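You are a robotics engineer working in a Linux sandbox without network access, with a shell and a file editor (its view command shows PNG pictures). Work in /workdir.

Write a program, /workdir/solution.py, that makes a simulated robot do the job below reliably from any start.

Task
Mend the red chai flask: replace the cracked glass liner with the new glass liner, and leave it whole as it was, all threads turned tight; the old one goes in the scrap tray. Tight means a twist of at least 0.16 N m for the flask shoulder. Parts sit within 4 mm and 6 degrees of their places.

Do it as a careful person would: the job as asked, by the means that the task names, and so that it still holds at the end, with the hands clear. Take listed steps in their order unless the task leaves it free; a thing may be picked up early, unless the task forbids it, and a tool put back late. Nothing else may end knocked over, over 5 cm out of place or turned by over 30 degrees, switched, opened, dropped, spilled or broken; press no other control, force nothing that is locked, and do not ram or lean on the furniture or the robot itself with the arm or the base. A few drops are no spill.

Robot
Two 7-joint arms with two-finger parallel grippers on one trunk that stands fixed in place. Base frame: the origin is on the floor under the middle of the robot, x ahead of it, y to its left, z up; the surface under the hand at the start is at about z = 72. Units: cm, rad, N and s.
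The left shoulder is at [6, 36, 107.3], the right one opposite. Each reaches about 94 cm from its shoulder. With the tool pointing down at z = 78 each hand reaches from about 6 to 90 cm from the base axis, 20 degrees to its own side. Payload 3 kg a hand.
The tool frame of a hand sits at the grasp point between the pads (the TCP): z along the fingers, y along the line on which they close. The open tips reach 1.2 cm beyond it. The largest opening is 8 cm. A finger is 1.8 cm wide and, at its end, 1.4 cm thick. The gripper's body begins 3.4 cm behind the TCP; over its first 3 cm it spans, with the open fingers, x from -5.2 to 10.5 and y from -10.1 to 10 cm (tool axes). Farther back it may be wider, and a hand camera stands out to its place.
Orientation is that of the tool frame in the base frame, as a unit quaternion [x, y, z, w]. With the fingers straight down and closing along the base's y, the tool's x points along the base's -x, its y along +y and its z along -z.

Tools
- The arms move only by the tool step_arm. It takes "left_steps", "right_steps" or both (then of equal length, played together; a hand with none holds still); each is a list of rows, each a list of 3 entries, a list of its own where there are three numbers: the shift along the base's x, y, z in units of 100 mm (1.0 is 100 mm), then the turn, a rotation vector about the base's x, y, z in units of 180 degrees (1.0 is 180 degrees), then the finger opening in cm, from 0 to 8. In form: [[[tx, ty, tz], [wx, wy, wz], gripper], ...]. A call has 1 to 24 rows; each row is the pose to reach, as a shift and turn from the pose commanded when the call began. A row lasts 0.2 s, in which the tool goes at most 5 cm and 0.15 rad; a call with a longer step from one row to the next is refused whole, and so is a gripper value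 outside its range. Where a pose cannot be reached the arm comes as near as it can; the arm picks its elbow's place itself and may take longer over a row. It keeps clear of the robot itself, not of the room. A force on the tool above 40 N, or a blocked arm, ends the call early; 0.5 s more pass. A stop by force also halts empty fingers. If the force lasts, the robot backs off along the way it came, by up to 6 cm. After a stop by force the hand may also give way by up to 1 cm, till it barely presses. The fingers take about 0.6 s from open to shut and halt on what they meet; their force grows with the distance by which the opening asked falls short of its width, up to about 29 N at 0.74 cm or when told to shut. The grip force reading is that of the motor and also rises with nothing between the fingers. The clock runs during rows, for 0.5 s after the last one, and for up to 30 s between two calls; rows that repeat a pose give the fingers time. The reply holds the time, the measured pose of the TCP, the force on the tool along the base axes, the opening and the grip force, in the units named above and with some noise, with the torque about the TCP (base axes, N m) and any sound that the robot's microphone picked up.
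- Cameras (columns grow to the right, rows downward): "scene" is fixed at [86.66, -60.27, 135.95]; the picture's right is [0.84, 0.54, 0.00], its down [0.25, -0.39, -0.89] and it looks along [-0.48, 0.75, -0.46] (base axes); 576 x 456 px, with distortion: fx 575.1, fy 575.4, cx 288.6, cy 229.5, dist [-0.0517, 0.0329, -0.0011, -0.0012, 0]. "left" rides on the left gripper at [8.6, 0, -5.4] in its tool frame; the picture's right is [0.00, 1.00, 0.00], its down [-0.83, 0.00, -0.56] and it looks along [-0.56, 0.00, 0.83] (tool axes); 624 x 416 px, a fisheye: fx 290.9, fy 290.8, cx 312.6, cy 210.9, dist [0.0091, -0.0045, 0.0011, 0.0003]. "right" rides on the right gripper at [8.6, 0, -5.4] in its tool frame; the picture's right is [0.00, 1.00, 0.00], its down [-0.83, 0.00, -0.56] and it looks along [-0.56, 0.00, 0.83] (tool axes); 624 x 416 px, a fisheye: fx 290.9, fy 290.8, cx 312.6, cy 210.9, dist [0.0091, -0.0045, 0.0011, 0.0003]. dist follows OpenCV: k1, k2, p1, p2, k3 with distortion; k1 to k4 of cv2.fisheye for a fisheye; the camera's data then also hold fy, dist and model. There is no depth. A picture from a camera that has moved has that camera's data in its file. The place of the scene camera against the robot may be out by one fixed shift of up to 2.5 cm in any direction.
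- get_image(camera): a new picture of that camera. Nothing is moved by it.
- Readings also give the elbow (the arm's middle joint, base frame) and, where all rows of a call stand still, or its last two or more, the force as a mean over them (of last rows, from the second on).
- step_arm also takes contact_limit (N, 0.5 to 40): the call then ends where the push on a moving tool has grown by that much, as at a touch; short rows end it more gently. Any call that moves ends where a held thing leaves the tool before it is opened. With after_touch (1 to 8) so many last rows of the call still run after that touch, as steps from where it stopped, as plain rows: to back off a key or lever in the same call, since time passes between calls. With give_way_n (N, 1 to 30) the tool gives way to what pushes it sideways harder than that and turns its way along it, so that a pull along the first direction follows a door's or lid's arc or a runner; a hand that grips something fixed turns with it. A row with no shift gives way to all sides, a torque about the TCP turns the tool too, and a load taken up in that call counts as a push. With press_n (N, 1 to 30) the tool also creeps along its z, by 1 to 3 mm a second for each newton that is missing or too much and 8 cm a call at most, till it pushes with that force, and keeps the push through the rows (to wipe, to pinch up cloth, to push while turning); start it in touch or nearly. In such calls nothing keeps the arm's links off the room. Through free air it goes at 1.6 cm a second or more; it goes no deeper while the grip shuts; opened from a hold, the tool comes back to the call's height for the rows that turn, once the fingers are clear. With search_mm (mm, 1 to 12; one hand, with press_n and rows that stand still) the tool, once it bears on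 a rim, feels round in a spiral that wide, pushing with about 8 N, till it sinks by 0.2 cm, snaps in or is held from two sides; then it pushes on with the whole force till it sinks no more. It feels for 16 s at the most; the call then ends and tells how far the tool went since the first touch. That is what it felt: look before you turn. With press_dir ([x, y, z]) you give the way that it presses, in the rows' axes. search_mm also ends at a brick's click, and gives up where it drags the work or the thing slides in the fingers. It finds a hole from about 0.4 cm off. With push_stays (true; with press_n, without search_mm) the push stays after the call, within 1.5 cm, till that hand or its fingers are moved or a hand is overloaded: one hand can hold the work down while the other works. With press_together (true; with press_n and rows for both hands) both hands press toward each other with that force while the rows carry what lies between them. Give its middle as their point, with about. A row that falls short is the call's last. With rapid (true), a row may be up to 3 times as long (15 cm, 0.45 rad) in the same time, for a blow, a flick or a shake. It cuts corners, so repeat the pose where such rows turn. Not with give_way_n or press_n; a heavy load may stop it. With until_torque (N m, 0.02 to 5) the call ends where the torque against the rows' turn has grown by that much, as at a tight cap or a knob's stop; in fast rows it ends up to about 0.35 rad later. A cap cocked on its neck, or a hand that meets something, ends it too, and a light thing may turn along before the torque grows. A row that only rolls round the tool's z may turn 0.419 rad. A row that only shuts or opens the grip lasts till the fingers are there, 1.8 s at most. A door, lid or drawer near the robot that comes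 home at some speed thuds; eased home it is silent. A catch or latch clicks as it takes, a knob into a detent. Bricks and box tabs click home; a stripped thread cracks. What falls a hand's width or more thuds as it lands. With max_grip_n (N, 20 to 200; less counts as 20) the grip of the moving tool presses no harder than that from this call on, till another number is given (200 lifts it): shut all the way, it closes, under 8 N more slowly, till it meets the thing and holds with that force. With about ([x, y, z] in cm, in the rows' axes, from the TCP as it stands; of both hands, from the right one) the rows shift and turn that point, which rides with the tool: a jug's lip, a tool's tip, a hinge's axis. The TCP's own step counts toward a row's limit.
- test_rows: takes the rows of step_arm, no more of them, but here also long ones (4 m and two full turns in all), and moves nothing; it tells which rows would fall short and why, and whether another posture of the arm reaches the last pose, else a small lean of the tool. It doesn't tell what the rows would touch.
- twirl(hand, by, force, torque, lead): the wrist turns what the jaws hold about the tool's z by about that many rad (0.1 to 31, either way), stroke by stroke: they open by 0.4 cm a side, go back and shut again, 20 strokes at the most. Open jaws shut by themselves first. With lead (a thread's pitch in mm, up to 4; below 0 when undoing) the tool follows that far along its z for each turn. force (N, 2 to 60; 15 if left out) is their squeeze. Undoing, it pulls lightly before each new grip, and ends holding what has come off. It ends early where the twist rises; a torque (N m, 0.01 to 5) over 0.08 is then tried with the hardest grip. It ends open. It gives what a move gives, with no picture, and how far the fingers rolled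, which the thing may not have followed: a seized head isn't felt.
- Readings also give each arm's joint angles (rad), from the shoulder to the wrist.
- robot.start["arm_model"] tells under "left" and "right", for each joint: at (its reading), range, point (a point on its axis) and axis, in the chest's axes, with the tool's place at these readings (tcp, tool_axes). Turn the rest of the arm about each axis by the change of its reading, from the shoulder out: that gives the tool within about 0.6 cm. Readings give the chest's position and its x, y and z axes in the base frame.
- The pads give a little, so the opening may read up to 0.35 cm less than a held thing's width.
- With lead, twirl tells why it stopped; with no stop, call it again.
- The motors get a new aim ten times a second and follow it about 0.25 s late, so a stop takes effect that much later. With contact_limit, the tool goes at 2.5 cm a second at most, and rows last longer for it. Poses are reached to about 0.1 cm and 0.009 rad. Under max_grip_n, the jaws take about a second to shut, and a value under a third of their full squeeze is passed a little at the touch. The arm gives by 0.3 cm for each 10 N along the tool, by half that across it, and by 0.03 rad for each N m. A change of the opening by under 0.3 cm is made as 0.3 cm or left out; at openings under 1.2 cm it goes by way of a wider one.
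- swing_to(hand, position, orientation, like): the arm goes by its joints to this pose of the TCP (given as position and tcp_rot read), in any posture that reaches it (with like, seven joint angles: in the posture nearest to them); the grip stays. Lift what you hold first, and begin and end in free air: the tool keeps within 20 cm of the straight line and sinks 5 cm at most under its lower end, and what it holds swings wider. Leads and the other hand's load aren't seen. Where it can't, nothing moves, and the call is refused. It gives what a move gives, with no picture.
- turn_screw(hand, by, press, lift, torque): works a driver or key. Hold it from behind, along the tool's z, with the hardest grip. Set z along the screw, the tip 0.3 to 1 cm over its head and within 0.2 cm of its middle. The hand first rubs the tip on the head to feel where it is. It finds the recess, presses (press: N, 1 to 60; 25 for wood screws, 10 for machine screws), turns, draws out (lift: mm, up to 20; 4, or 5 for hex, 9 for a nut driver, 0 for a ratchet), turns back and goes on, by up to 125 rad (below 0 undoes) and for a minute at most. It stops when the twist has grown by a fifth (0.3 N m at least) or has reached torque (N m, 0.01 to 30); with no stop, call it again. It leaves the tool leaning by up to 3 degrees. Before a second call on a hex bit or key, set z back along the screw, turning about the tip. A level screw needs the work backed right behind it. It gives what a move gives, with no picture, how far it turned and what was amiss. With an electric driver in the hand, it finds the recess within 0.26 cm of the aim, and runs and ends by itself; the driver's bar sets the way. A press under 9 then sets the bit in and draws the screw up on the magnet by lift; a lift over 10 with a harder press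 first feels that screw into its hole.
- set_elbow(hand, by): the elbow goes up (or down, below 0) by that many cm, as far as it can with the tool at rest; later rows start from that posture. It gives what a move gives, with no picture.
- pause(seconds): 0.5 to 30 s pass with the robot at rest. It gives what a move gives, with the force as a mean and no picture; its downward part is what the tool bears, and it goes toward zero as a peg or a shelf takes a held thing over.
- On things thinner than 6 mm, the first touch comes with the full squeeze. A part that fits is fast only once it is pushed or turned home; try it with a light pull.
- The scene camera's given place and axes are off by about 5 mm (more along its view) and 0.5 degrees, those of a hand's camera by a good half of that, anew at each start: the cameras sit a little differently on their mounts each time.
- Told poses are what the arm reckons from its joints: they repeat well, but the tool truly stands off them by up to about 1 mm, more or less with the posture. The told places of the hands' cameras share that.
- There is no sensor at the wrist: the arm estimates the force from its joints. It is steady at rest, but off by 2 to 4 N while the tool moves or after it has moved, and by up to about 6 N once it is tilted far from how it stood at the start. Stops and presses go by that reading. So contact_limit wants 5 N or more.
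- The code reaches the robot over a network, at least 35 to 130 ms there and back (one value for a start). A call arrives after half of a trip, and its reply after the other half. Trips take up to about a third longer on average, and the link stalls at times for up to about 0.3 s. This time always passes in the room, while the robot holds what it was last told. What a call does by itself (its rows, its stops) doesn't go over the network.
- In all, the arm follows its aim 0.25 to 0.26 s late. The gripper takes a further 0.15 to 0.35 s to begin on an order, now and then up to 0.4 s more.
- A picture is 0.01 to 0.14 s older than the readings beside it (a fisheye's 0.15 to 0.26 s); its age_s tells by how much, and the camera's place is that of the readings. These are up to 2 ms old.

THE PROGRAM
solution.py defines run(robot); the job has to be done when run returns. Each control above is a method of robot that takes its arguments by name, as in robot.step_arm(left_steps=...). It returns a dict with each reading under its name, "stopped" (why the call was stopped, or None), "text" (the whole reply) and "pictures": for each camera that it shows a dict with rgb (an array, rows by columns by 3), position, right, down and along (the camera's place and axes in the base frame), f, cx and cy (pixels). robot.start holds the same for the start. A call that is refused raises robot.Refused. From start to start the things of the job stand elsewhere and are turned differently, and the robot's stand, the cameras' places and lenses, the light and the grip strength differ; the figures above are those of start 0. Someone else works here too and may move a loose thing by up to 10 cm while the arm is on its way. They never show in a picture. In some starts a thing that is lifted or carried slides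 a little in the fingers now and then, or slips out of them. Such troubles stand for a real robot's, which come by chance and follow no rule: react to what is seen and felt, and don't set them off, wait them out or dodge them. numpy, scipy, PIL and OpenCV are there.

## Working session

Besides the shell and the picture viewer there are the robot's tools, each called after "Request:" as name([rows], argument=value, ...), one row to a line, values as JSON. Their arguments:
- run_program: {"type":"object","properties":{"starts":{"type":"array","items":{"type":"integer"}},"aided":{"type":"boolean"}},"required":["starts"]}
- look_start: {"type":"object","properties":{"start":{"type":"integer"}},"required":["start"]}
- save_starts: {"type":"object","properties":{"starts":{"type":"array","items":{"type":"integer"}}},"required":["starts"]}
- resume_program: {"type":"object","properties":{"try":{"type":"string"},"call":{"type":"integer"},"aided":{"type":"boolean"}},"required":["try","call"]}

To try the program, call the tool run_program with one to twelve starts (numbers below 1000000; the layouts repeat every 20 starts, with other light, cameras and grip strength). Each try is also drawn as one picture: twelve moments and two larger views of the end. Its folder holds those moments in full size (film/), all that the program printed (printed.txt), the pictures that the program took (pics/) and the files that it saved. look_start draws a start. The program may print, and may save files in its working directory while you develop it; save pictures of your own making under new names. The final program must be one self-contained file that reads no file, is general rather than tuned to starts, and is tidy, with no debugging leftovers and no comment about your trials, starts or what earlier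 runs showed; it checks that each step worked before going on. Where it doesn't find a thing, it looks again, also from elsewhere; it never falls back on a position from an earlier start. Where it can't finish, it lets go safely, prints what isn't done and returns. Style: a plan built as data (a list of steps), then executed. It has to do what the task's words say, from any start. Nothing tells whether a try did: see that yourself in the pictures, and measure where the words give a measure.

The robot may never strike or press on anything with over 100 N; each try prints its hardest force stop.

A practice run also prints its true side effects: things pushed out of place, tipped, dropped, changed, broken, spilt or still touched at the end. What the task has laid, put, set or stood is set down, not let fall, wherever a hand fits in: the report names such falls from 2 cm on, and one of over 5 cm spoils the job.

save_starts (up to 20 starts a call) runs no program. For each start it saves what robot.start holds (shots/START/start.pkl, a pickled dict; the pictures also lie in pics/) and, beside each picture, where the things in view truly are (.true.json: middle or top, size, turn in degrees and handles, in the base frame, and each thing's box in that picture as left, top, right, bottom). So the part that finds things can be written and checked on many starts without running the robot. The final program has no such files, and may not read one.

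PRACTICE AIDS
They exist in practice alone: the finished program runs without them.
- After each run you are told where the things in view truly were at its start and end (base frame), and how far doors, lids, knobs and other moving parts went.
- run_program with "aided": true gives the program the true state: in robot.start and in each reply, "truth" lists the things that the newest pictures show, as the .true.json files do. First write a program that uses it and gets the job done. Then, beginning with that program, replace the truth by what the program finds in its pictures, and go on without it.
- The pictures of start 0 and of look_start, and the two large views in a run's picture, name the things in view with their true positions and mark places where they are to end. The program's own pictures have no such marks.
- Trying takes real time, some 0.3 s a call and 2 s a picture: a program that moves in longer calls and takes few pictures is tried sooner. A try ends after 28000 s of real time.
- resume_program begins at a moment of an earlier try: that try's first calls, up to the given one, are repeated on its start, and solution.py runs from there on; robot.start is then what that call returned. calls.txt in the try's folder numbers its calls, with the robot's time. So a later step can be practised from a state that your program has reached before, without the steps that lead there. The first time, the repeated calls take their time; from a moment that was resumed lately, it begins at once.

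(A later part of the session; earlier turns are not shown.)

```bash
cd /workdir; python3 -c "
import json,pickle,glob
for s in range(20):
    d=pickle.load(open(f'shots/{s}/start.pkl','rb'))
    print('==',s,d['left_position'],d['right_position'],d['chest position'] if 'chest position' in d else '', d['pictures']['scene']['position'])
    seen={}
    for c in ['scene','left','right']:
        t=json.load(open(f'shots/{s}/pics/000_{c}.true.json'))
        t=t if isinstance(t,list) else t['things'] if 'things' in t else t
        for o in t:
            seen.setdefault(o['name'],o)
    for n,o in sorted(seen.items()): print('  ',{k:v for k,v in o.items() if k!='box'})
"
```

```text
== 0 [54.95, 19.85, 116.44] [50.61, -21.29, 112.57] [0.0, 0.01, 107.3] [ 86.66 -60.27 135.95]
   {'name': 'flask casing', 'centre': [59.5, 1.0, 79.0], 'size': [11.2, 7.2, 14.0], 'yaw': -90.0, 'tilt': 0, 'foot_top_z': [72.0, 86.0]}
   {'name': 'flask shoulder', 'centre': [59.5, 3.0, 88.3], 'size': [7.5, 7.3, 7.4], 'yaw': -90.0, 'tilt': 0, 'foot_top_z': [84.6, 92.0]}
   {'name': 'new glass liner', 'centre': [49.0, -12.8, 80.6], 'size': [5.8, 5.5, 17.2], 'yaw': -1.0, 'tilt': 0, 'foot_top_z': [72.0, 89.2]}
   {'name': 'red flask cup', 'centre': [59.5, 3.0, 91.8], 'size': [6.2, 6.2, 5.9], 'yaw': -90.0, 'tilt': 0, 'foot_top_z': [88.8, 94.7]}
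   {'name': 'scrap', 'top': [64.1, 17.0, 72.4], 'size': [10.4, 19.4], 'yaw': -94.0}
   {'name': 'scrap tray', 'centre': [64.1, 17.0, 73.7], 'size': [11.0, 20.0, 3.5], 'yaw': -94.0, 'tilt': 0, 'foot_top_z': [72.0, 75.5]}
== 1 [50.95, 25.78, 118.68] [61.82, -15.55, 117.54] [-0.01, -0.01, 107.3] [109.17  -7.9  185.81]
   {'name': 'flask shoulder', 'centre': [49.5, 3.0, 88.3], 'size': [7.5, 7.3, 7.4], 'yaw': -90.0, 'tilt': 0, 'foot_top_z': [84.6, 92.0]}
   {'name': 'kitchen scale tare button', 'centre': [63.9, -26.0, 73.9], 'handles': [[63.9, -26.0, 74.1]], 'moves': 'slides', 'axis': [0.0, 0.0, -1.0], 'now': -0.0, 'shut_open': [0.0, 0.2]}
   {'name': 'new glass liner', 'centre': [54.7, -10.5, 80.6], 'size': [5.8, 5.5, 17.2], 'yaw': -158.0, 'tilt': 0, 'foot_top_z': [72.0, 89.2]}
   {'name': 'red flask cup', 'centre': [49.5, 3.0, 91.8], 'size': [6.2, 6.2, 5.9], 'yaw': -90.0, 'tilt': 0, 'foot_top_z': [88.8, 94.7]}
   {'name': 'scrap', 'top': [43.6, 20.7, 72.4], 'size': [10.4, 19.4], 'yaw': -91.0}
== 2 [46.95, 30.12, 113.51] [33.27, -4.54, 117.67] [0.01, -0.0, 107.29] [ 83.1  -43.35 187.3 ]
   {'name': 'flask casing', 'centre': [59.5, 11.0, 79.0], 'size': [11.2, 7.2, 14.0], 'yaw': -90.0, 'tilt': 0, 'foot_top_z': [72.0, 86.0]}
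   {'name': 'flask shoulder', 'centre': [59.5, 13.0, 88.3], 'size': [7.5, 7.3, 7.4], 'yaw': -90.0, 'tilt': 0, 'foot_top_z': [84.6, 92.0]}
   {'name': 'new glass liner', 'centre': [48.1, 6.4, 80.6], 'size': [5.8, 5.5, 17.2], 'yaw': 119.0, 'tilt': 0, 'foot_top_z': [72.0, 89.2]}
   {'name': 'red flask cup', 'centre': [59.5, 13.0, 91.8], 'size': [6.2, 6.2, 5.9], 'yaw': -90.0, 'tilt': 0, 'foot_top_z': [88.8, 94.7]}
   {'name': 'scrap', 'top': [59.9, 29.7, 72.4], 'size': [10.4, 19.4], 'yaw': -86.0}
   {'name': 'scrap tray', 'centre': [59.9, 29.7, 73.7], 'size': [11.0, 20.0, 3.5], 'yaw': -86.0, 'tilt': 0, 'foot_top_z': [72.0, 75.5]}
== 3 [56.6, 35.94, 109.84] [59.05, -10.95, 108.71] [-0.01, -0.01, 107.3] [ 89.8   50.95 141.11]
   {'name': 'flask casing', 'centre': [59.5, 6.0, 79.0], 'size': [11.2, 7.2, 14.0], 'yaw': -90.0, 'tilt': 0, 'foot_top_z': [72.0, 86.0]}
   {'name': 'flask shoulder', 'centre': [59.5, 8.0, 88.3], 'size': [7.5, 7.3, 7.4], 'yaw': -90.0, 'tilt': 0, 'foot_top_z': [84.6, 92.0]}
   {'name': 'kitchen scale', 'centre': [82.5, -15.5, 72.9], 'size': [17.0, 22.0, 1.8], 'yaw': -90.0, 'tilt': 0, 'foot_top_z': [72.0, 73.8]}
   {'name': 'kitchen scale tare button', 'centre': [73.9, -21.0, 73.9], 'handles': [[73.9, -21.0, 74.1]], 'moves': 'slides', 'axis': [0.0, 0.0, -1.0], 'now': -0.0, 'shut_open': [0.0, 0.2]}
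   {'name': 'ladle', 'centre': [86.0, 10.0, 76.4], 'size': [30.9, 8.2, 8.7], 'yaw': 180.0, 'tilt': 0, 'foot_top_z': [72.0, 80.7], 'handles': [[91.6, 9.8, 73.7]]}
   {'name': 'new glass liner', 'centre': [61.6, -7.9, 80.6], 'size': [5.8, 5.5, 17.2], 'yaw': -165.0, 'tilt': 0, 'foot_top_z': [72.0, 89.2]}
   {'name': 'red flask cup', 'centre': [59.5, 8.0, 91.8], 'size': [6.2, 6.2, 5.9], 'yaw': -90.0, 'tilt': 0, 'foot_top_z': [88.8, 94.7]}
   {'name': 'scrap', 'top': [55.8, 18.8, 72.4], 'size': [10.4, 19.4], 'yaw': -89.0}
   {'name': 'scrap tray', 'centre': [55.8, 18.8, 73.7], 'size': [11.0, 20.0, 3.5], 'yaw': -89.0, 'tilt': 0, 'foot_top_z': [72.0, 75.5]}
   {'name': 'serving spoon', 'centre': [86.0, 0.0, 73.1], 'size': [26.8, 5.7, 2.1], 'yaw': 180.0, 'tilt': 0, 'foot_top_z': [72.0, 74.2], 'handles': [[89.7, 0.0, 73.0]]}
== 4 [59.36, 22.64, 117.01] [62.05, -27.06, 109.44] [0.01, -0.01, 107.31] [ 98.82 -23.71 154.  ]
   {'name': 'flask casing', 'centre': [49.5, 1.0, 79.0], 'size': [11.2, 7.2, 14.0], 'yaw': -90.0, 'tilt': 0, 'foot_top_z': [72.0, 86.0]}
   {'name': 'flask shoulder', 'centre': [49.5, 3.0, 88.3], 'size': [7.5, 7.3, 7.4], 'yaw': -90.0, 'tilt': 0, 'foot_top_z': [84.6, 92.0]}
   {'name': 'groundnut bowl', 'centre': [67.5, -40.0, 75.4], 'size': [15.0, 14.8, 6.8], 'yaw': 180.0, 'tilt': 0, 'foot_top_z': [72.0, 78.8]}
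   {'name': 'kitchen scale', 'centre': [72.5, -20.5, 72.9], 'size': [17.0, 22.0, 1.8], 'yaw': -90.0, 'tilt': 0, 'foot_top_z': [72.0, 73.8]}
   {'name': 'kitchen scale tare button', 'centre': [63.9, -26.0, 73.9], 'handles': [[63.9, -26.0, 74.1]], 'moves': 'slides', 'axis': [0.0, 0.0, -1.0], 'now': -0.0, 'shut_open': [0.0, 0.2]}
   {'name': 'milk jug', 'centre': [66.5, -56.5, 77.0], 'size': [11.5, 7.5, 10.0], 'yaw': -80.0, 'tilt': 0, 'foot_top_z': [72.0, 82.0], 'handles': [[67.4, -61.8, 78.4]]}
   {'name': 'mortar', 'centre': [82.5, -42.5, 76.5], 'size': [13.0, 12.7, 9.0], 'yaw': 180.0, 'tilt': 0, 'foot_top_z': [72.0, 81.0]}
   {'name': 'new glass liner', 'centre': [50.5, -22.6, 80.6], 'size': [5.8, 5.5, 17.2], 'yaw': -39.0, 'tilt': 0, 'foot_top_z': [72.0, 89.2]}
   {'name': 'pestle', 'centre': [87.5, -22.0, 73.9], 'size': [15.1, 3.9, 3.9], 'yaw': -85.0, 'tilt': 0, 'foot_top_z': [72.0, 75.9], 'handles': [[87.3, -19.1, 73.6]]}
   {'name': 'red flask cup', 'centre': [49.5, 3.0, 91.8], 'size': [6.2, 6.2, 5.9], 'yaw': -90.0, 'tilt': 0, 'foot_top_z': [88.8, 94.7]}
   {'name': 'scrap', 'top': [56.2, 21.9, 72.4], 'size': [10.4, 19.4], 'yaw': -90.0}
   {'name': 'scrap tray', 'centre': [56.2, 21.9, 73.7], 'size': [11.0, 20.0, 3.5], 'yaw': -90.0, 'tilt': 0, 'foot_top_z': [72.0, 75.5]}
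   {'name': 'serving spoon', 'centre': [76.0, -5.0, 73.1], 'size': [26.8, 5.7, 2.1], 'yaw': 180.0, 'tilt': 0, 'foot_top_z': [72.0, 74.2], 'handles': [[79.7, -5.0, 73.0]]}
== 5 [59.86, 35.68, 118.89] [65.53, -18.29, 117.24] [0.02, -0.01, 107.3] [ 98.39  11.92 157.28]
   {'name': 'flask shoulder', 'centre': [44.5, 3.0, 88.3], 'size': [7.5, 7.3, 7.4], 'yaw': -90.0, 'tilt': 0, 'foot_top_z': [84.6, 92.0]}
   {'name': 'kitchen scale', 'centre': [67.5, -20.5, 72.9], 'size': [17.0, 22.0, 1.8], 'yaw': -90.0, 'tilt': 0, 'foot_top_z': [72.0, 73.8]}
   {'name': 'kitchen scale tare button', 'centre': [58.9, -26.0, 73.9], 'handles': [[58.9, -26.0, 74.1]], 'moves': 'slides', 'axis': [0.0, 0.0, -1.0], 'now': -0.0, 'shut_open': [0.0, 0.2]}
   {'name': 'new glass liner', 'centre': [35.1, -12.4, 80.6], 'size': [5.8, 5.5, 17.2], 'yaw': -49.0, 'tilt': 0, 'foot_top_z': [72.0, 89.2]}
   {'name': 'red flask cup', 'centre': [44.5, 3.0, 91.8], 'size': [6.2, 6.2, 5.9], 'yaw': -90.0, 'tilt': 0, 'foot_top_z': [88.8, 94.7]}
   {'name': 'scrap', 'top': [38.7, 16.1, 72.4], 'size': [10.4, 19.4], 'yaw': -85.0}
== 6 [60.31, 24.05, 112.29] [49.94, -19.77, 115.84] [-0.01, 0.0, 107.3] [ 20.74 -79.42 169.54]
   {'name': 'flask casing', 'centre': [44.5, 1.0, 79.0], 'size': [11.2, 7.2, 14.0], 'yaw': -90.0, 'tilt': 0, 'foot_top_z': [72.0, 86.0]}
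   {'name': 'flask shoulder', 'centre': [44.5, 3.0, 88.3], 'size': [7.5, 7.3, 7.4], 'yaw': -90.0, 'tilt': 0, 'foot_top_z': [84.6, 92.0]}
   {'name': 'kitchen scale tare button', 'centre': [58.9, -26.0, 73.9], 'handles': [[58.9, -26.0, 74.1]], 'moves': 'slides', 'axis': [0.0, 0.0, -1.0], 'now': -0.0, 'shut_open': [0.0, 0.2]}
   {'name': 'ladle', 'centre': [71.0, 5.0, 76.4], 'size': [30.9, 8.2, 8.7], 'yaw': 180.0, 'tilt': 0, 'foot_top_z': [72.0, 80.7], 'handles': [[76.6, 4.9, 73.7]]}
   {'name': 'new glass liner', 'centre': [43.2, -14.4, 80.6], 'size': [5.8, 5.5, 17.2], 'yaw': -116.0, 'tilt': 0, 'foot_top_z': [72.0, 89.2]}
   {'name': 'red flask cup', 'centre': [44.5, 3.0, 91.8], 'size': [6.2, 6.2, 5.9], 'yaw': -90.0, 'tilt': 0, 'foot_top_z': [88.8, 94.7]}
   {'name': 'scrap', 'top': [39.8, 18.1, 72.4], 'size': [10.4, 19.4], 'yaw': -71.0}
   {'name': 'scrap tray', 'centre': [39.8, 18.1, 73.7], 'size': [11.0, 20.0, 3.5], 'yaw': -71.0, 'tilt': 0, 'foot_top_z': [72.0, 75.5]}
== 7 [56.66, 24.2, 118.4] [63.04, -23.05, 112.04] [-0.01, -0.0, 107.28] [ 28.69  49.53 153.92]
   {'name': 'flask casing', 'centre': [59.5, 1.0, 79.0], 'size': [11.2, 7.2, 14.0], 'yaw': -90.0, 'tilt': 0, 'foot_top_z': [72.0, 86.0]}
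   {'name': 'flask shoulder', 'centre': [59.5, 3.0, 88.3], 'size': [7.5, 7.3, 7.4], 'yaw': -90.0, 'tilt': 0, 'foot_top_z': [84.6, 92.0]}
   {'name': 'groundnut bowl', 'centre': [77.5, -40.0, 75.4], 'size': [15.0, 14.8, 6.8], 'yaw': 180.0, 'tilt': 0, 'foot_top_z': [72.0, 78.8]}
   {'name': 'kitchen scale', 'centre': [82.5, -20.5, 72.9], 'size': [17.0, 22.0, 1.8], 'yaw': -90.0, 'tilt': 0, 'foot_top_z': [72.0, 73.8]}
   {'name': 'kitchen scale tare button', 'centre': [73.9, -26.0, 73.9], 'handles': [[73.9, -26.0, 74.1]], 'moves': 'slides', 'axis': [0.0, 0.0, -1.0], 'now': -0.0, 'shut_open': [0.0, 0.2]}
   {'name': 'new glass liner', 'centre': [59.8, -22.0, 80.6], 'size': [5.8, 5.5, 17.2], 'yaw': -155.0, 'tilt': 0, 'foot_top_z': [72.0, 89.2]}
   {'name': 'red flask cup', 'centre': [59.5, 3.0, 91.8], 'size': [6.2, 6.2, 5.9], 'yaw': -90.0, 'tilt': 0, 'foot_top_z': [88.8, 94.7]}
   {'name': 'scrap', 'top': [65.0, 17.6, 72.4], 'size': [10.4, 19.4], 'yaw': -96.0}
== 8 [54.54, 26.04, 112.1] [65.8, -13.86, 109.66] [0.0, -0.01, 107.29] [ 42.8  -58.53 134.99]
   {'name': 'flask casing', 'centre': [54.5, 6.0, 79.0], 'size': [11.2, 7.2, 14.0], 'yaw': -90.0, 'tilt': 0, 'foot_top_z': [72.0, 86.0]}
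   {'name': 'flask shoulder', 'centre': [54.5, 8.0, 88.3], 'size': [7.5, 7.3, 7.4], 'yaw': -90.0, 'tilt': 0, 'foot_top_z': [84.6, 92.0]}
   {'name': 'groundnut bowl', 'centre': [72.5, -35.0, 75.4], 'size': [15.0, 14.8, 6.8], 'yaw': 180.0, 'tilt': 0, 'foot_top_z': [72.0, 78.8]}
   {'name': 'kitchen scale', 'centre': [77.5, -15.5, 72.9], 'size': [17.0, 22.0, 1.8], 'yaw': -90.0, 'tilt': 0, 'foot_top_z': [72.0, 73.8]}
   {'name': 'kitchen scale tare button', 'centre': [68.9, -21.0, 73.9], 'handles': [[68.9, -21.0, 74.1]], 'moves': 'slides', 'axis': [0.0, 0.0, -1.0], 'now': -0.0, 'shut_open': [0.0, 0.2]}
   {'name': 'ladle', 'centre': [81.0, 10.0, 76.4], 'size': [30.9, 8.2, 8.7], 'yaw': 180.0, 'tilt': 0, 'foot_top_z': [72.0, 80.7], 'handles': [[86.6, 9.8, 73.7]]}
   {'name': 'new glass liner', 'centre': [47.1, -8.9, 80.6], 'size': [5.8, 5.5, 17.2], 'yaw': -67.0, 'tilt': 0, 'foot_top_z': [72.0, 89.2]}
   {'name': 'pestle', 'centre': [92.5, -17.0, 73.9], 'size': [15.1, 3.9, 3.9], 'yaw': -85.0, 'tilt': 0, 'foot_top_z': [72.0, 75.9], 'handles': [[92.3, -14.1, 73.6]]}
   {'name': 'red flask cup', 'centre': [54.5, 8.0, 91.8], 'size': [6.2, 6.2, 5.9], 'yaw': -90.0, 'tilt': 0, 'foot_top_z': [88.8, 94.7]}
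   {'name': 'scrap', 'top': [49.9, 23.5, 72.4], 'size': [10.4, 19.4], 'yaw': -105.0}
   {'name': 'scrap tray', 'centre': [49.9, 23.5, 73.7], 'size': [11.0, 20.0, 3.5], 'yaw': -105.0, 'tilt': 0, 'foot_top_z': [72.0, 75.5]}
   {'name': 'serving spoon', 'centre': [81.0, 0.0, 73.1], 'size': [26.8, 5.7, 2.1], 'yaw': 180.0, 'tilt': 0, 'foot_top_z': [72.0, 74.2], 'handles': [[84.7, 0.0, 73.0]]}
== 9 [52.27, 20.26, 116.85] [61.71, -23.34, 111.45] [-0.0, 0.01, 107.3] [ 15.01  53.56 147.08]
   {'name': 'flask casing', 'centre': [59.5, 1.0, 79.0], 'size': [11.2, 7.2, 14.0], 'yaw': -90.0, 'tilt': 0, 'foot_top_z': [72.0, 86.0]}
   {'name': 'flask shoulder', 'centre': [59.5, 3.0, 88.3], 'size': [7.5, 7.3, 7.4], 'yaw': -90.0, 'tilt': 0, 'foot_top_z': [84.6, 92.0]}
   {'name': 'groundnut bowl', 'centre': [77.5, -40.0, 75.4], 'size': [15.0, 14.8, 6.8], 'yaw': 180.0, 'tilt': 0, 'foot_top_z': [72.0, 78.8]}
   {'name': 'kitchen scale', 'centre': [82.5, -20.5, 72.9], 'size': [17.0, 22.0, 1.8], 'yaw': -90.0, 'tilt': 0, 'foot_top_z': [72.0, 73.8]}
   {'name': 'kitchen scale tare button', 'centre': [73.9, -26.0, 73.9], 'handles': [[73.9, -26.0, 74.1]], 'moves': 'slides', 'axis': [0.0, 0.0, -1.0], 'now': -0.0, 'shut_open': [0.0, 0.2]}
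   {'name': 'new glass liner', 'centre': [58.2, -10.8, 80.6], 'size': [5.8, 5.5, 17.2], 'yaw': -161.0, 'tilt': 0, 'foot_top_z': [72.0, 89.2]}
   {'name': 'red flask cup', 'centre': [59.5, 3.0, 91.8], 'size': [6.2, 6.2, 5.9], 'yaw': -90.0, 'tilt': 0, 'foot_top_z': [88.8, 94.7]}
   {'name': 'scrap', 'top': [53.9, 20.4, 72.4], 'size': [10.4, 19.4], 'yaw': -86.0}
   {'name': 'scrap tray', 'centre': [53.9, 20.4, 73.7], 'size': [11.0, 20.0, 3.5], 'yaw': -86.0, 'tilt': 0, 'foot_top_z': [72.0, 75.5]}
== 10 [53.64, 21.61, 112.9] [63.4, -26.34, 117.67] [-0.01, -0.0, 107.3] [ 37.66 -66.49 148.81]
   {'name': 'flask casing', 'centre': [44.5, 1.0, 79.0], 'size': [11.2, 7.2, 14.0], 'yaw': -90.0, 'tilt': 0, 'foot_top_z': [72.0, 86.0]}
   {'name': 'flask shoulder', 'centre': [44.5, 3.0, 88.3], 'size': [7.5, 7.3, 7.4], 'yaw': -90.0, 'tilt': 0, 'foot_top_z': [84.6, 92.0]}
   {'name': 'groundnut bowl', 'centre': [62.5, -40.0, 75.4], 'size': [15.0, 14.8, 6.8], 'yaw': 180.0, 'tilt': 0, 'foot_top_z': [72.0, 78.8]}
   {'name': 'kitchen scale tare button', 'centre': [58.9, -26.0, 73.9], 'handles': [[58.9, -26.0, 74.1]], 'moves': 'slides', 'axis': [0.0, 0.0, -1.0], 'now': -0.0, 'shut_open': [0.0, 0.2]}
   {'name': 'ladle', 'centre': [71.0, 5.0, 76.4], 'size': [30.9, 8.2, 8.7], 'yaw': 180.0, 'tilt': 0, 'foot_top_z': [72.0, 80.7], 'handles': [[76.6, 4.8, 73.7]]}
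   {'name': 'new glass liner', 'centre': [36.7, -15.9, 80.6], 'size': [5.8, 5.5, 17.2], 'yaw': 157.0, 'tilt': 0, 'foot_top_z': [72.0, 89.2]}
   {'name': 'red flask cup', 'centre': [44.5, 3.0, 91.8], 'size': [6.2, 6.2, 5.9], 'yaw': -90.0, 'tilt': 0, 'foot_top_z': [88.8, 94.7]}
   {'name': 'scrap', 'top': [41.0, 16.9, 72.4], 'size': [10.4, 19.4], 'yaw': -72.0}
   {'name': 'scrap tray', 'centre': [41.0, 16.9, 73.7], 'size': [11.0, 20.0, 3.5], 'yaw': -72.0, 'tilt': 0, 'foot_top_z': [72.0, 75.5]}
== 11 [60.34, 22.09, 117.36] [63.95, -28.2, 112.62] [0.0, 0.0, 107.31] [  22.02 -100.06  156.78]
   {'name': 'flask shoulder', 'centre': [49.5, 3.0, 88.3], 'size': [7.5, 7.3, 7.4], 'yaw': -90.0, 'tilt': 0, 'foot_top_z': [84.6, 92.0]}
   {'name': 'groundnut bowl', 'centre': [67.5, -40.0, 75.4], 'size': [15.0, 14.8, 6.8], 'yaw': 180.0, 'tilt': 0, 'foot_top_z': [72.0, 78.8]}
   {'name': 'kitchen scale', 'centre': [72.5, -20.5, 72.9], 'size': [17.0, 22.0, 1.8], 'yaw': -90.0, 'tilt': 0, 'foot_top_z': [72.0, 73.8]}
   {'name': 'kitchen scale tare button', 'centre': [63.9, -26.0, 73.9], 'handles': [[63.9, -26.0, 74.1]], 'moves': 'slides', 'axis': [0.0, 0.0, -1.0], 'now': -0.0, 'shut_open': [0.0, 0.2]}
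   {'name': 'mortar', 'centre': [82.5, -42.5, 76.5], 'size': [13.0, 12.7, 9.0], 'yaw': 180.0, 'tilt': 0, 'foot_top_z': [72.0, 81.0]}
   {'name': 'new glass liner', 'centre': [41.1, -21.6, 80.6], 'size': [5.8, 5.5, 17.2], 'yaw': 116.0, 'tilt': 0, 'foot_top_z': [72.0, 89.2]}
   {'name': 'red flask cup', 'centre': [49.5, 3.0, 91.8], 'size': [6.2, 6.2, 5.9], 'yaw': -90.0, 'tilt': 0, 'foot_top_z': [88.8, 94.7]}
   {'name': 'scrap', 'top': [47.5, 16.0, 72.4], 'size': [10.4, 19.4], 'yaw': -90.0}
== 12 [54.53, 31.21, 113.72] [52.43, -9.82, 115.38] [-0.01, -0.02, 107.3] [ 25.93 -58.33 139.17]
   {'name': 'flask casing', 'centre': [54.5, 6.0, 79.0], 'size': [11.2, 7.2, 14.0], 'yaw': -90.0, 'tilt': 0, 'foot_top_z': [72.0, 86.0]}
   {'name': 'flask shoulder', 'centre': [54.5, 8.0, 88.3], 'size': [7.5, 7.3, 7.4], 'yaw': -90.0, 'tilt': 0, 'foot_top_z': [84.6, 92.0]}
   {'name': 'new glass liner', 'centre': [43.4, -11.1, 80.6], 'size': [5.8, 5.5, 17.2], 'yaw': -52.0, 'tilt': 0, 'foot_top_z': [72.0, 89.2]}
   {'name': 'red flask cup', 'centre': [54.5, 8.0, 91.8], 'size': [6.2, 6.2, 5.9], 'yaw': -90.0, 'tilt': 0, 'foot_top_z': [88.8, 94.7]}
   {'name': 'scrap', 'top': [54.1, 23.5, 72.4], 'size': [10.4, 19.4], 'yaw': -81.0}
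   {'name': 'scrap tray', 'centre': [54.1, 23.5, 73.7], 'size': [11.0, 20.0, 3.5], 'yaw': -81.0, 'tilt': 0, 'foot_top_z': [72.0, 75.5]}
== 13 [55.53, 30.48, 112.51] [63.11, -16.97, 119.52] [-0.01, 0.01, 107.29] [ 45.36 -66.03 136.52]
   {'name': 'flask casing', 'centre': [49.5, 1.0, 79.0], 'size': [11.2, 7.2, 14.0], 'yaw': -90.0, 'tilt': 0, 'foot_top_z': [72.0, 86.0]}
   {'name': 'flask shoulder', 'centre': [49.5, 3.0, 88.3], 'size': [7.5, 7.3, 7.4], 'yaw': -90.0, 'tilt': 0, 'foot_top_z': [84.6, 92.0]}
   {'name': 'new glass liner', 'centre': [39.1, -7.3, 80.6], 'size': [5.8, 5.5, 17.2], 'yaw': 124.0, 'tilt': 0, 'foot_top_z': [72.0, 89.2]}
   {'name': 'red flask cup', 'centre': [49.5, 3.0, 91.8], 'size': [6.2, 6.2, 5.9], 'yaw': -90.0, 'tilt': 0, 'foot_top_z': [88.8, 94.7]}
   {'name': 'scrap', 'top': [44.3, 18.0, 72.4], 'size': [10.4, 19.4], 'yaw': -86.0}
   {'name': 'scrap tray', 'centre': [44.3, 18.0, 73.7], 'size': [11.0, 20.0, 3.5], 'yaw': -86.0, 'tilt': 0, 'foot_top_z': [72.0, 75.5]}
== 14 [59.03, 25.81, 112.85] [48.53, -18.58, 114.71] [-0.0, -0.01, 107.3] [114.87   4.09 140.43]
   {'name': 'flask casing', 'centre': [54.5, 1.0, 79.0], 'size': [11.2, 7.2, 14.0], 'yaw': -90.0, 'tilt': 0, 'foot_top_z': [72.0, 86.0]}
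   {'name': 'flask shoulder', 'centre': [54.5, 3.0, 88.3], 'size': [7.5, 7.3, 7.4], 'yaw': -90.0, 'tilt': 0, 'foot_top_z': [84.6, 92.0]}
   {'name': 'new glass liner', 'centre': [59.2, -19.6, 80.6], 'size': [5.8, 5.5, 17.2], 'yaw': -51.0, 'tilt': 0, 'foot_top_z': [72.0, 89.2]}
   {'name': 'red flask cup', 'centre': [54.5, 3.0, 91.8], 'size': [6.2, 6.2, 5.9], 'yaw': -90.0, 'tilt': 0, 'foot_top_z': [88.8, 94.7]}
   {'name': 'scrap', 'top': [56.5, 19.2, 72.4], 'size': [10.4, 19.4], 'yaw': -80.0}
   {'name': 'scrap tray', 'centre': [56.5, 19.2, 73.7], 'size': [11.0, 20.0, 3.5], 'yaw': -80.0, 'tilt': 0, 'foot_top_z': [72.0, 75.5]}
== 15 [55.84, 37.86, 118.28] [64.02, -2.28, 112.53] [0.01, -0.01, 107.3] [ 88.96  32.48 154.06]
   {'name': 'flask casing', 'centre': [54.5, 11.0, 79.0], 'size': [11.2, 7.2, 14.0], 'yaw': -90.0, 'tilt': 0, 'foot_top_z': [72.0, 86.0]}
   {'name': 'flask shoulder', 'centre': [54.5, 13.0, 88.3], 'size': [7.5, 7.3, 7.4], 'yaw': -90.0, 'tilt': 0, 'foot_top_z': [84.6, 92.0]}
   {'name': 'kitchen scale', 'centre': [77.5, -10.5, 72.9], 'size': [17.0, 22.0, 1.8], 'yaw': -90.0, 'tilt': 0, 'foot_top_z': [72.0, 73.8]}
   {'name': 'kitchen scale tare button', 'centre': [68.9, -16.0, 73.9], 'handles': [[68.9, -16.0, 74.1]], 'moves': 'slides', 'axis': [0.0, 0.0, -1.0], 'now': -0.0, 'shut_open': [0.0, 0.2]}
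   {'name': 'ladle', 'centre': [81.0, 15.0, 76.4], 'size': [30.9, 8.2, 8.7], 'yaw': 180.0, 'tilt': 0, 'foot_top_z': [72.0, 80.7], 'handles': [[86.6, 14.9, 73.7]]}
   {'name': 'new glass liner', 'centre': [42.3, 9.3, 80.6], 'size': [5.8, 5.5, 17.2], 'yaw': 93.0, 'tilt': 0, 'foot_top_z': [72.0, 89.2]}
   {'name': 'red flask cup', 'centre': [54.5, 13.0, 91.8], 'size': [6.2, 6.2, 5.9], 'yaw': -90.0, 'tilt': 0, 'foot_top_z': [88.8, 94.7]}
   {'name': 'scrap', 'top': [49.4, 27.7, 72.4], 'size': [10.4, 19.4], 'yaw': -76.0}
   {'name': 'serving spoon', 'centre': [81.0, 5.0, 73.1], 'size': [26.8, 5.7, 2.1], 'yaw': 180.0, 'tilt': 0, 'foot_top_z': [72.0, 74.2], 'handles': [[84.7, 5.0, 73.0]]}
== 16 [61.33, 22.93, 110.22] [63.25, -25.09, 114.27] [-0.01, -0.02, 107.3] [ 97.82  -7.75 151.88]
   {'name': 'flask casing', 'centre': [44.5, 1.0, 79.0], 'size': [11.2, 7.2, 14.0], 'yaw': -90.0, 'tilt': 0, 'foot_top_z': [72.0, 86.0]}
   {'name': 'flask shoulder', 'centre': [44.5, 3.0, 88.3], 'size': [7.5, 7.3, 7.4], 'yaw': -90.0, 'tilt': 0, 'foot_top_z': [84.6, 92.0]}
   {'name': 'groundnut bowl', 'centre': [62.5, -40.0, 75.4], 'size': [15.0, 14.8, 6.8], 'yaw': 180.0, 'tilt': 0, 'foot_top_z': [72.0, 78.8]}
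   {'name': 'kitchen scale', 'centre': [67.5, -20.5, 72.9], 'size': [17.0, 22.0, 1.8], 'yaw': -90.0, 'tilt': 0, 'foot_top_z': [72.0, 73.8]}
   {'name': 'kitchen scale tare button', 'centre': [58.9, -26.0, 73.9], 'handles': [[58.9, -26.0, 74.1]], 'moves': 'slides', 'axis': [0.0, 0.0, -1.0], 'now': -0.0, 'shut_open': [0.0, 0.2]}
   {'name': 'ladle', 'centre': [71.0, 5.0, 76.4], 'size': [30.9, 8.2, 8.7], 'yaw': 180.0, 'tilt': 0, 'foot_top_z': [72.0, 80.7], 'handles': [[76.6, 4.8, 73.7]]}
   {'name': 'mortar', 'centre': [77.5, -42.5, 76.5], 'size': [13.0, 12.7, 9.0], 'yaw': 180.0, 'tilt': 0, 'foot_top_z': [72.0, 81.0]}
   {'name': 'new glass liner', 'centre': [44.0, -21.8, 80.6], 'size': [5.8, 5.5, 17.2], 'yaw': -77.0, 'tilt': 0, 'foot_top_z': [72.0, 89.2]}
   {'name': 'pestle', 'centre': [82.5, -22.0, 73.9], 'size': [15.1, 3.9, 3.9], 'yaw': -85.0, 'tilt': 0, 'foot_top_z': [72.0, 75.9], 'handles': [[82.3, -19.1, 73.6]]}
   {'name': 'red flask cup', 'centre': [44.5, 3.0, 91.8], 'size': [6.2, 6.2, 5.9], 'yaw': -90.0, 'tilt': 0, 'foot_top_z': [88.8, 94.7]}
   {'name': 'scrap', 'top': [46.6, 18.8, 72.4], 'size': [10.4, 19.4], 'yaw': -95.0}
   {'name': 'scrap tray', 'centre': [46.6, 18.8, 73.7], 'size': [11.0, 20.0, 3.5], 'yaw': -95.0, 'tilt': 0, 'foot_top_z': [72.0, 75.5]}
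== 17 [49.03, 34.25, 111.3] [48.28, -4.78, 117.69] [0.02, 0.01, 107.3] [ 77.31 -36.71 149.84]
   {'name': 'flask casing', 'centre': [44.5, 11.0, 79.0], 'size': [11.2, 7.2, 14.0], 'yaw': -90.0, 'tilt': 0, 'foot_top_z': [72.0, 86.0]}
   {'name': 'flask shoulder', 'centre': [44.5, 13.0, 88.3], 'size': [7.5, 7.3, 7.4], 'yaw': -90.0, 'tilt': 0, 'foot_top_z': [84.6, 92.0]}
   {'name': 'ladle', 'centre': [71.0, 15.0, 76.4], 'size': [30.9, 8.2, 8.7], 'yaw': 180.0, 'tilt': 0, 'foot_top_z': [72.0, 80.7], 'handles': [[76.6, 14.8, 73.7]]}
   {'name': 'new glass liner', 'centre': [36.3, -7.6, 80.6], 'size': [5.8, 5.5, 17.2], 'yaw': 82.0, 'tilt': 0, 'foot_top_z': [72.0, 89.2]}
   {'name': 'red flask cup', 'centre': [44.5, 13.0, 91.8], 'size': [6.2, 6.2, 5.9], 'yaw': -90.0, 'tilt': 0, 'foot_top_z': [88.8, 94.7]}
   {'name': 'scrap', 'top': [49.5, 31.6, 72.4], 'size': [10.4, 19.4], 'yaw': -88.0}
   {'name': 'scrap tray', 'centre': [49.5, 31.6, 73.7], 'size': [11.0, 20.0, 3.5], 'yaw': -88.0, 'tilt': 0, 'foot_top_z': [72.0, 75.5]}
== 18 [54.75, 21.72, 110.64] [50.48, -18.71, 119.32] [-0.0, -0.01, 107.3] [ 68.03 -90.31 158.34]
   {'name': 'flask casing', 'centre': [54.5, 1.0, 79.0], 'size': [11.2, 7.2, 14.0], 'yaw': -90.0, 'tilt': 0, 'foot_top_z': [72.0, 86.0]}
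   {'name': 'flask shoulder', 'centre': [54.5, 3.0, 88.3], 'size': [7.5, 7.3, 7.4], 'yaw': -90.0, 'tilt': 0, 'foot_top_z': [84.6, 92.0]}
   {'name': 'ladle', 'centre': [81.0, 5.0, 76.4], 'size': [30.9, 8.2, 8.7], 'yaw': 180.0, 'tilt': 0, 'foot_top_z': [72.0, 80.7], 'handles': [[86.6, 4.8, 73.7]]}
   {'name': 'new glass liner', 'centre': [54.2, -11.8, 80.6], 'size': [5.8, 5.5, 17.2], 'yaw': 155.0, 'tilt': 0, 'foot_top_z': [72.0, 89.2]}
   {'name': 'red flask cup', 'centre': [54.5, 3.0, 91.8], 'size': [6.2, 6.2, 5.9], 'yaw': -90.0, 'tilt': 0, 'foot_top_z': [88.8, 94.7]}
   {'name': 'scrap', 'top': [55.9, 18.5, 72.4], 'size': [10.4, 19.4], 'yaw': -99.0}
   {'name': 'scrap tray', 'centre': [55.9, 18.5, 73.7], 'size': [11.0, 20.0, 3.5], 'yaw': -99.0, 'tilt': 0, 'foot_top_z': [72.0, 75.5]}
== 19 [55.26, 31.51, 117.49] [58.68, -16.35, 111.08] [-0.0, -0.0, 107.32] [ 96.71  18.71 146.58]
   {'name': 'flask casing', 'centre': [44.5, 6.0, 79.0], 'size': [11.2, 7.2, 14.0], 'yaw': -90.0, 'tilt': 0, 'foot_top_z': [72.0, 86.0]}
   {'name': 'flask shoulder', 'centre': [44.5, 8.0, 88.3], 'size': [7.5, 7.3, 7.4], 'yaw': -90.0, 'tilt': 0, 'foot_top_z': [84.6, 92.0]}
   {'name': 'groundnut bowl', 'centre': [62.5, -35.0, 75.4], 'size': [15.0, 14.8, 6.8], 'yaw': 180.0, 'tilt': 0, 'foot_top_z': [72.0, 78.8]}
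   {'name': 'kitchen scale', 'centre': [67.5, -15.5, 72.9], 'size': [17.0, 22.0, 1.8], 'yaw': -90.0, 'tilt': 0, 'foot_top_z': [72.0, 73.8]}
   {'name': 'kitchen scale tare button', 'centre': [58.9, -21.0, 73.9], 'handles': [[58.9, -21.0, 74.1]], 'moves': 'slides', 'axis': [0.0, 0.0, -1.0], 'now': -0.0, 'shut_open': [0.0, 0.2]}
   {'name': 'ladle', 'centre': [71.0, 10.0, 76.4], 'size': [30.9, 8.2, 8.7], 'yaw': 180.0, 'tilt': 0, 'foot_top_z': [72.0, 80.7], 'handles': [[76.6, 9.8, 73.7]]}
   {'name': 'mortar', 'centre': [77.5, -37.5, 76.5], 'size': [13.0, 12.7, 9.0], 'yaw': 180.0, 'tilt': 0, 'foot_top_z': [72.0, 81.0]}
   {'name': 'new glass liner', 'centre': [41.5, -10.2, 80.6], 'size': [5.8, 5.5, 17.2], 'yaw': -127.0, 'tilt': 0, 'foot_top_z': [72.0, 89.2]}
   {'name': 'pestle', 'centre': [82.5, -17.0, 73.9], 'size': [15.1, 3.9, 3.9], 'yaw': -85.0, 'tilt': 0, 'foot_top_z': [72.0, 75.9], 'handles': [[82.3, -14.1, 73.6]]}
   {'name': 'red flask cup', 'centre': [44.5, 8.0, 91.8], 'size': [6.2, 6.2, 5.9], 'yaw': -90.0, 'tilt': 0, 'foot_top_z': [88.8, 94.7]}
   {'name': 'scrap', 'top': [39.6, 24.6, 72.4], 'size': [10.4, 19.4], 'yaw': -100.0}
   {'name': 'serving spoon', 'centre': [71.0, 0.0, 73.1], 'size': [26.8, 5.7, 2.1], 'yaw': 180.0, 'tilt': 0, 'foot_top_z': [72.0, 74.2], 'handles': [[74.7, 0.0, 73.0]]}
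```

```bash
cd /workdir; mkdir -p tmp; cat > tools.py <<'E'
import cv2,numpy as np,sys
def sheet(paths,out,cols=3,scale=1.0,labels=None):
    ims=[cv2.imread(p) if isinstance(p,str) else p for p in paths]
    ims=[cv2.resize(i,None,fx=scale,fy=scale,interpolation=cv2.INTER_CUBIC if scale>1 else cv2.INTER_AREA) for i in ims]
    h=max(i.shape[0] for i in ims);w=max(i.shape[1] for i in ims)
    rows=(len(ims)+cols-1)//cols
    S=np.zeros((rows*h,cols*w,3),np.uint8)
    for k,i in enumerate(ims):
        i=i.copy()
        l=labels[k] if labels else (paths[k][-28:] if isinstance(paths[k],str) else str(k))
        cv2.putText(i,l,(4,14),0,0.45,(0,0,0),3);cv2.putText(i,l,(4,14),0,0.45,(0,255,255),1)
        S[k//cols*h:k//cols*h+i.shape[0],k%cols*w:k%cols*w+i.shape[1]]=i
    cv2.imwrite(out,S)
E
python3 -c "
from tools import *
sheet([f'shots/{s}/pics/000_scene.png' for s in range(12)],'tmp/a.png',4,0.85)
sheet([f'shots/{s}/pics/000_right.png' for s in range(12)],'tmp/b.png',3,1)
"; python3 -c "import scipy,cv2,numpy;print(scipy.__version__,cv2.__version__,numpy.__version__)"; python3 -c "import mujoco"; python3 -c "import torch";python3 -c "import sklearn"; python3 -c "import matplotlib"; which gcc
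```

```text
1.16.1 4.12.0 2.3.5Traceback (most recent call last):
  File "<string>", line 1, in <module>
    import torch
ModuleNotFoundError: No module named 'torch'
Traceback (most recent call last):
  File "<string>", line 1, in <module>
    import sklearn
ModuleNotFoundError: No module named 'sklearn'
Traceback (most recent call last):
  File "<string>", line 1, in <module>
    import matplotlib
ModuleNotFoundError: No module named 'matplotlib'
which: no gcc in (/usr/local/sbin:/usr/local/bin:/usr/sbin:/usr/bin:/sbin:/bin)
```

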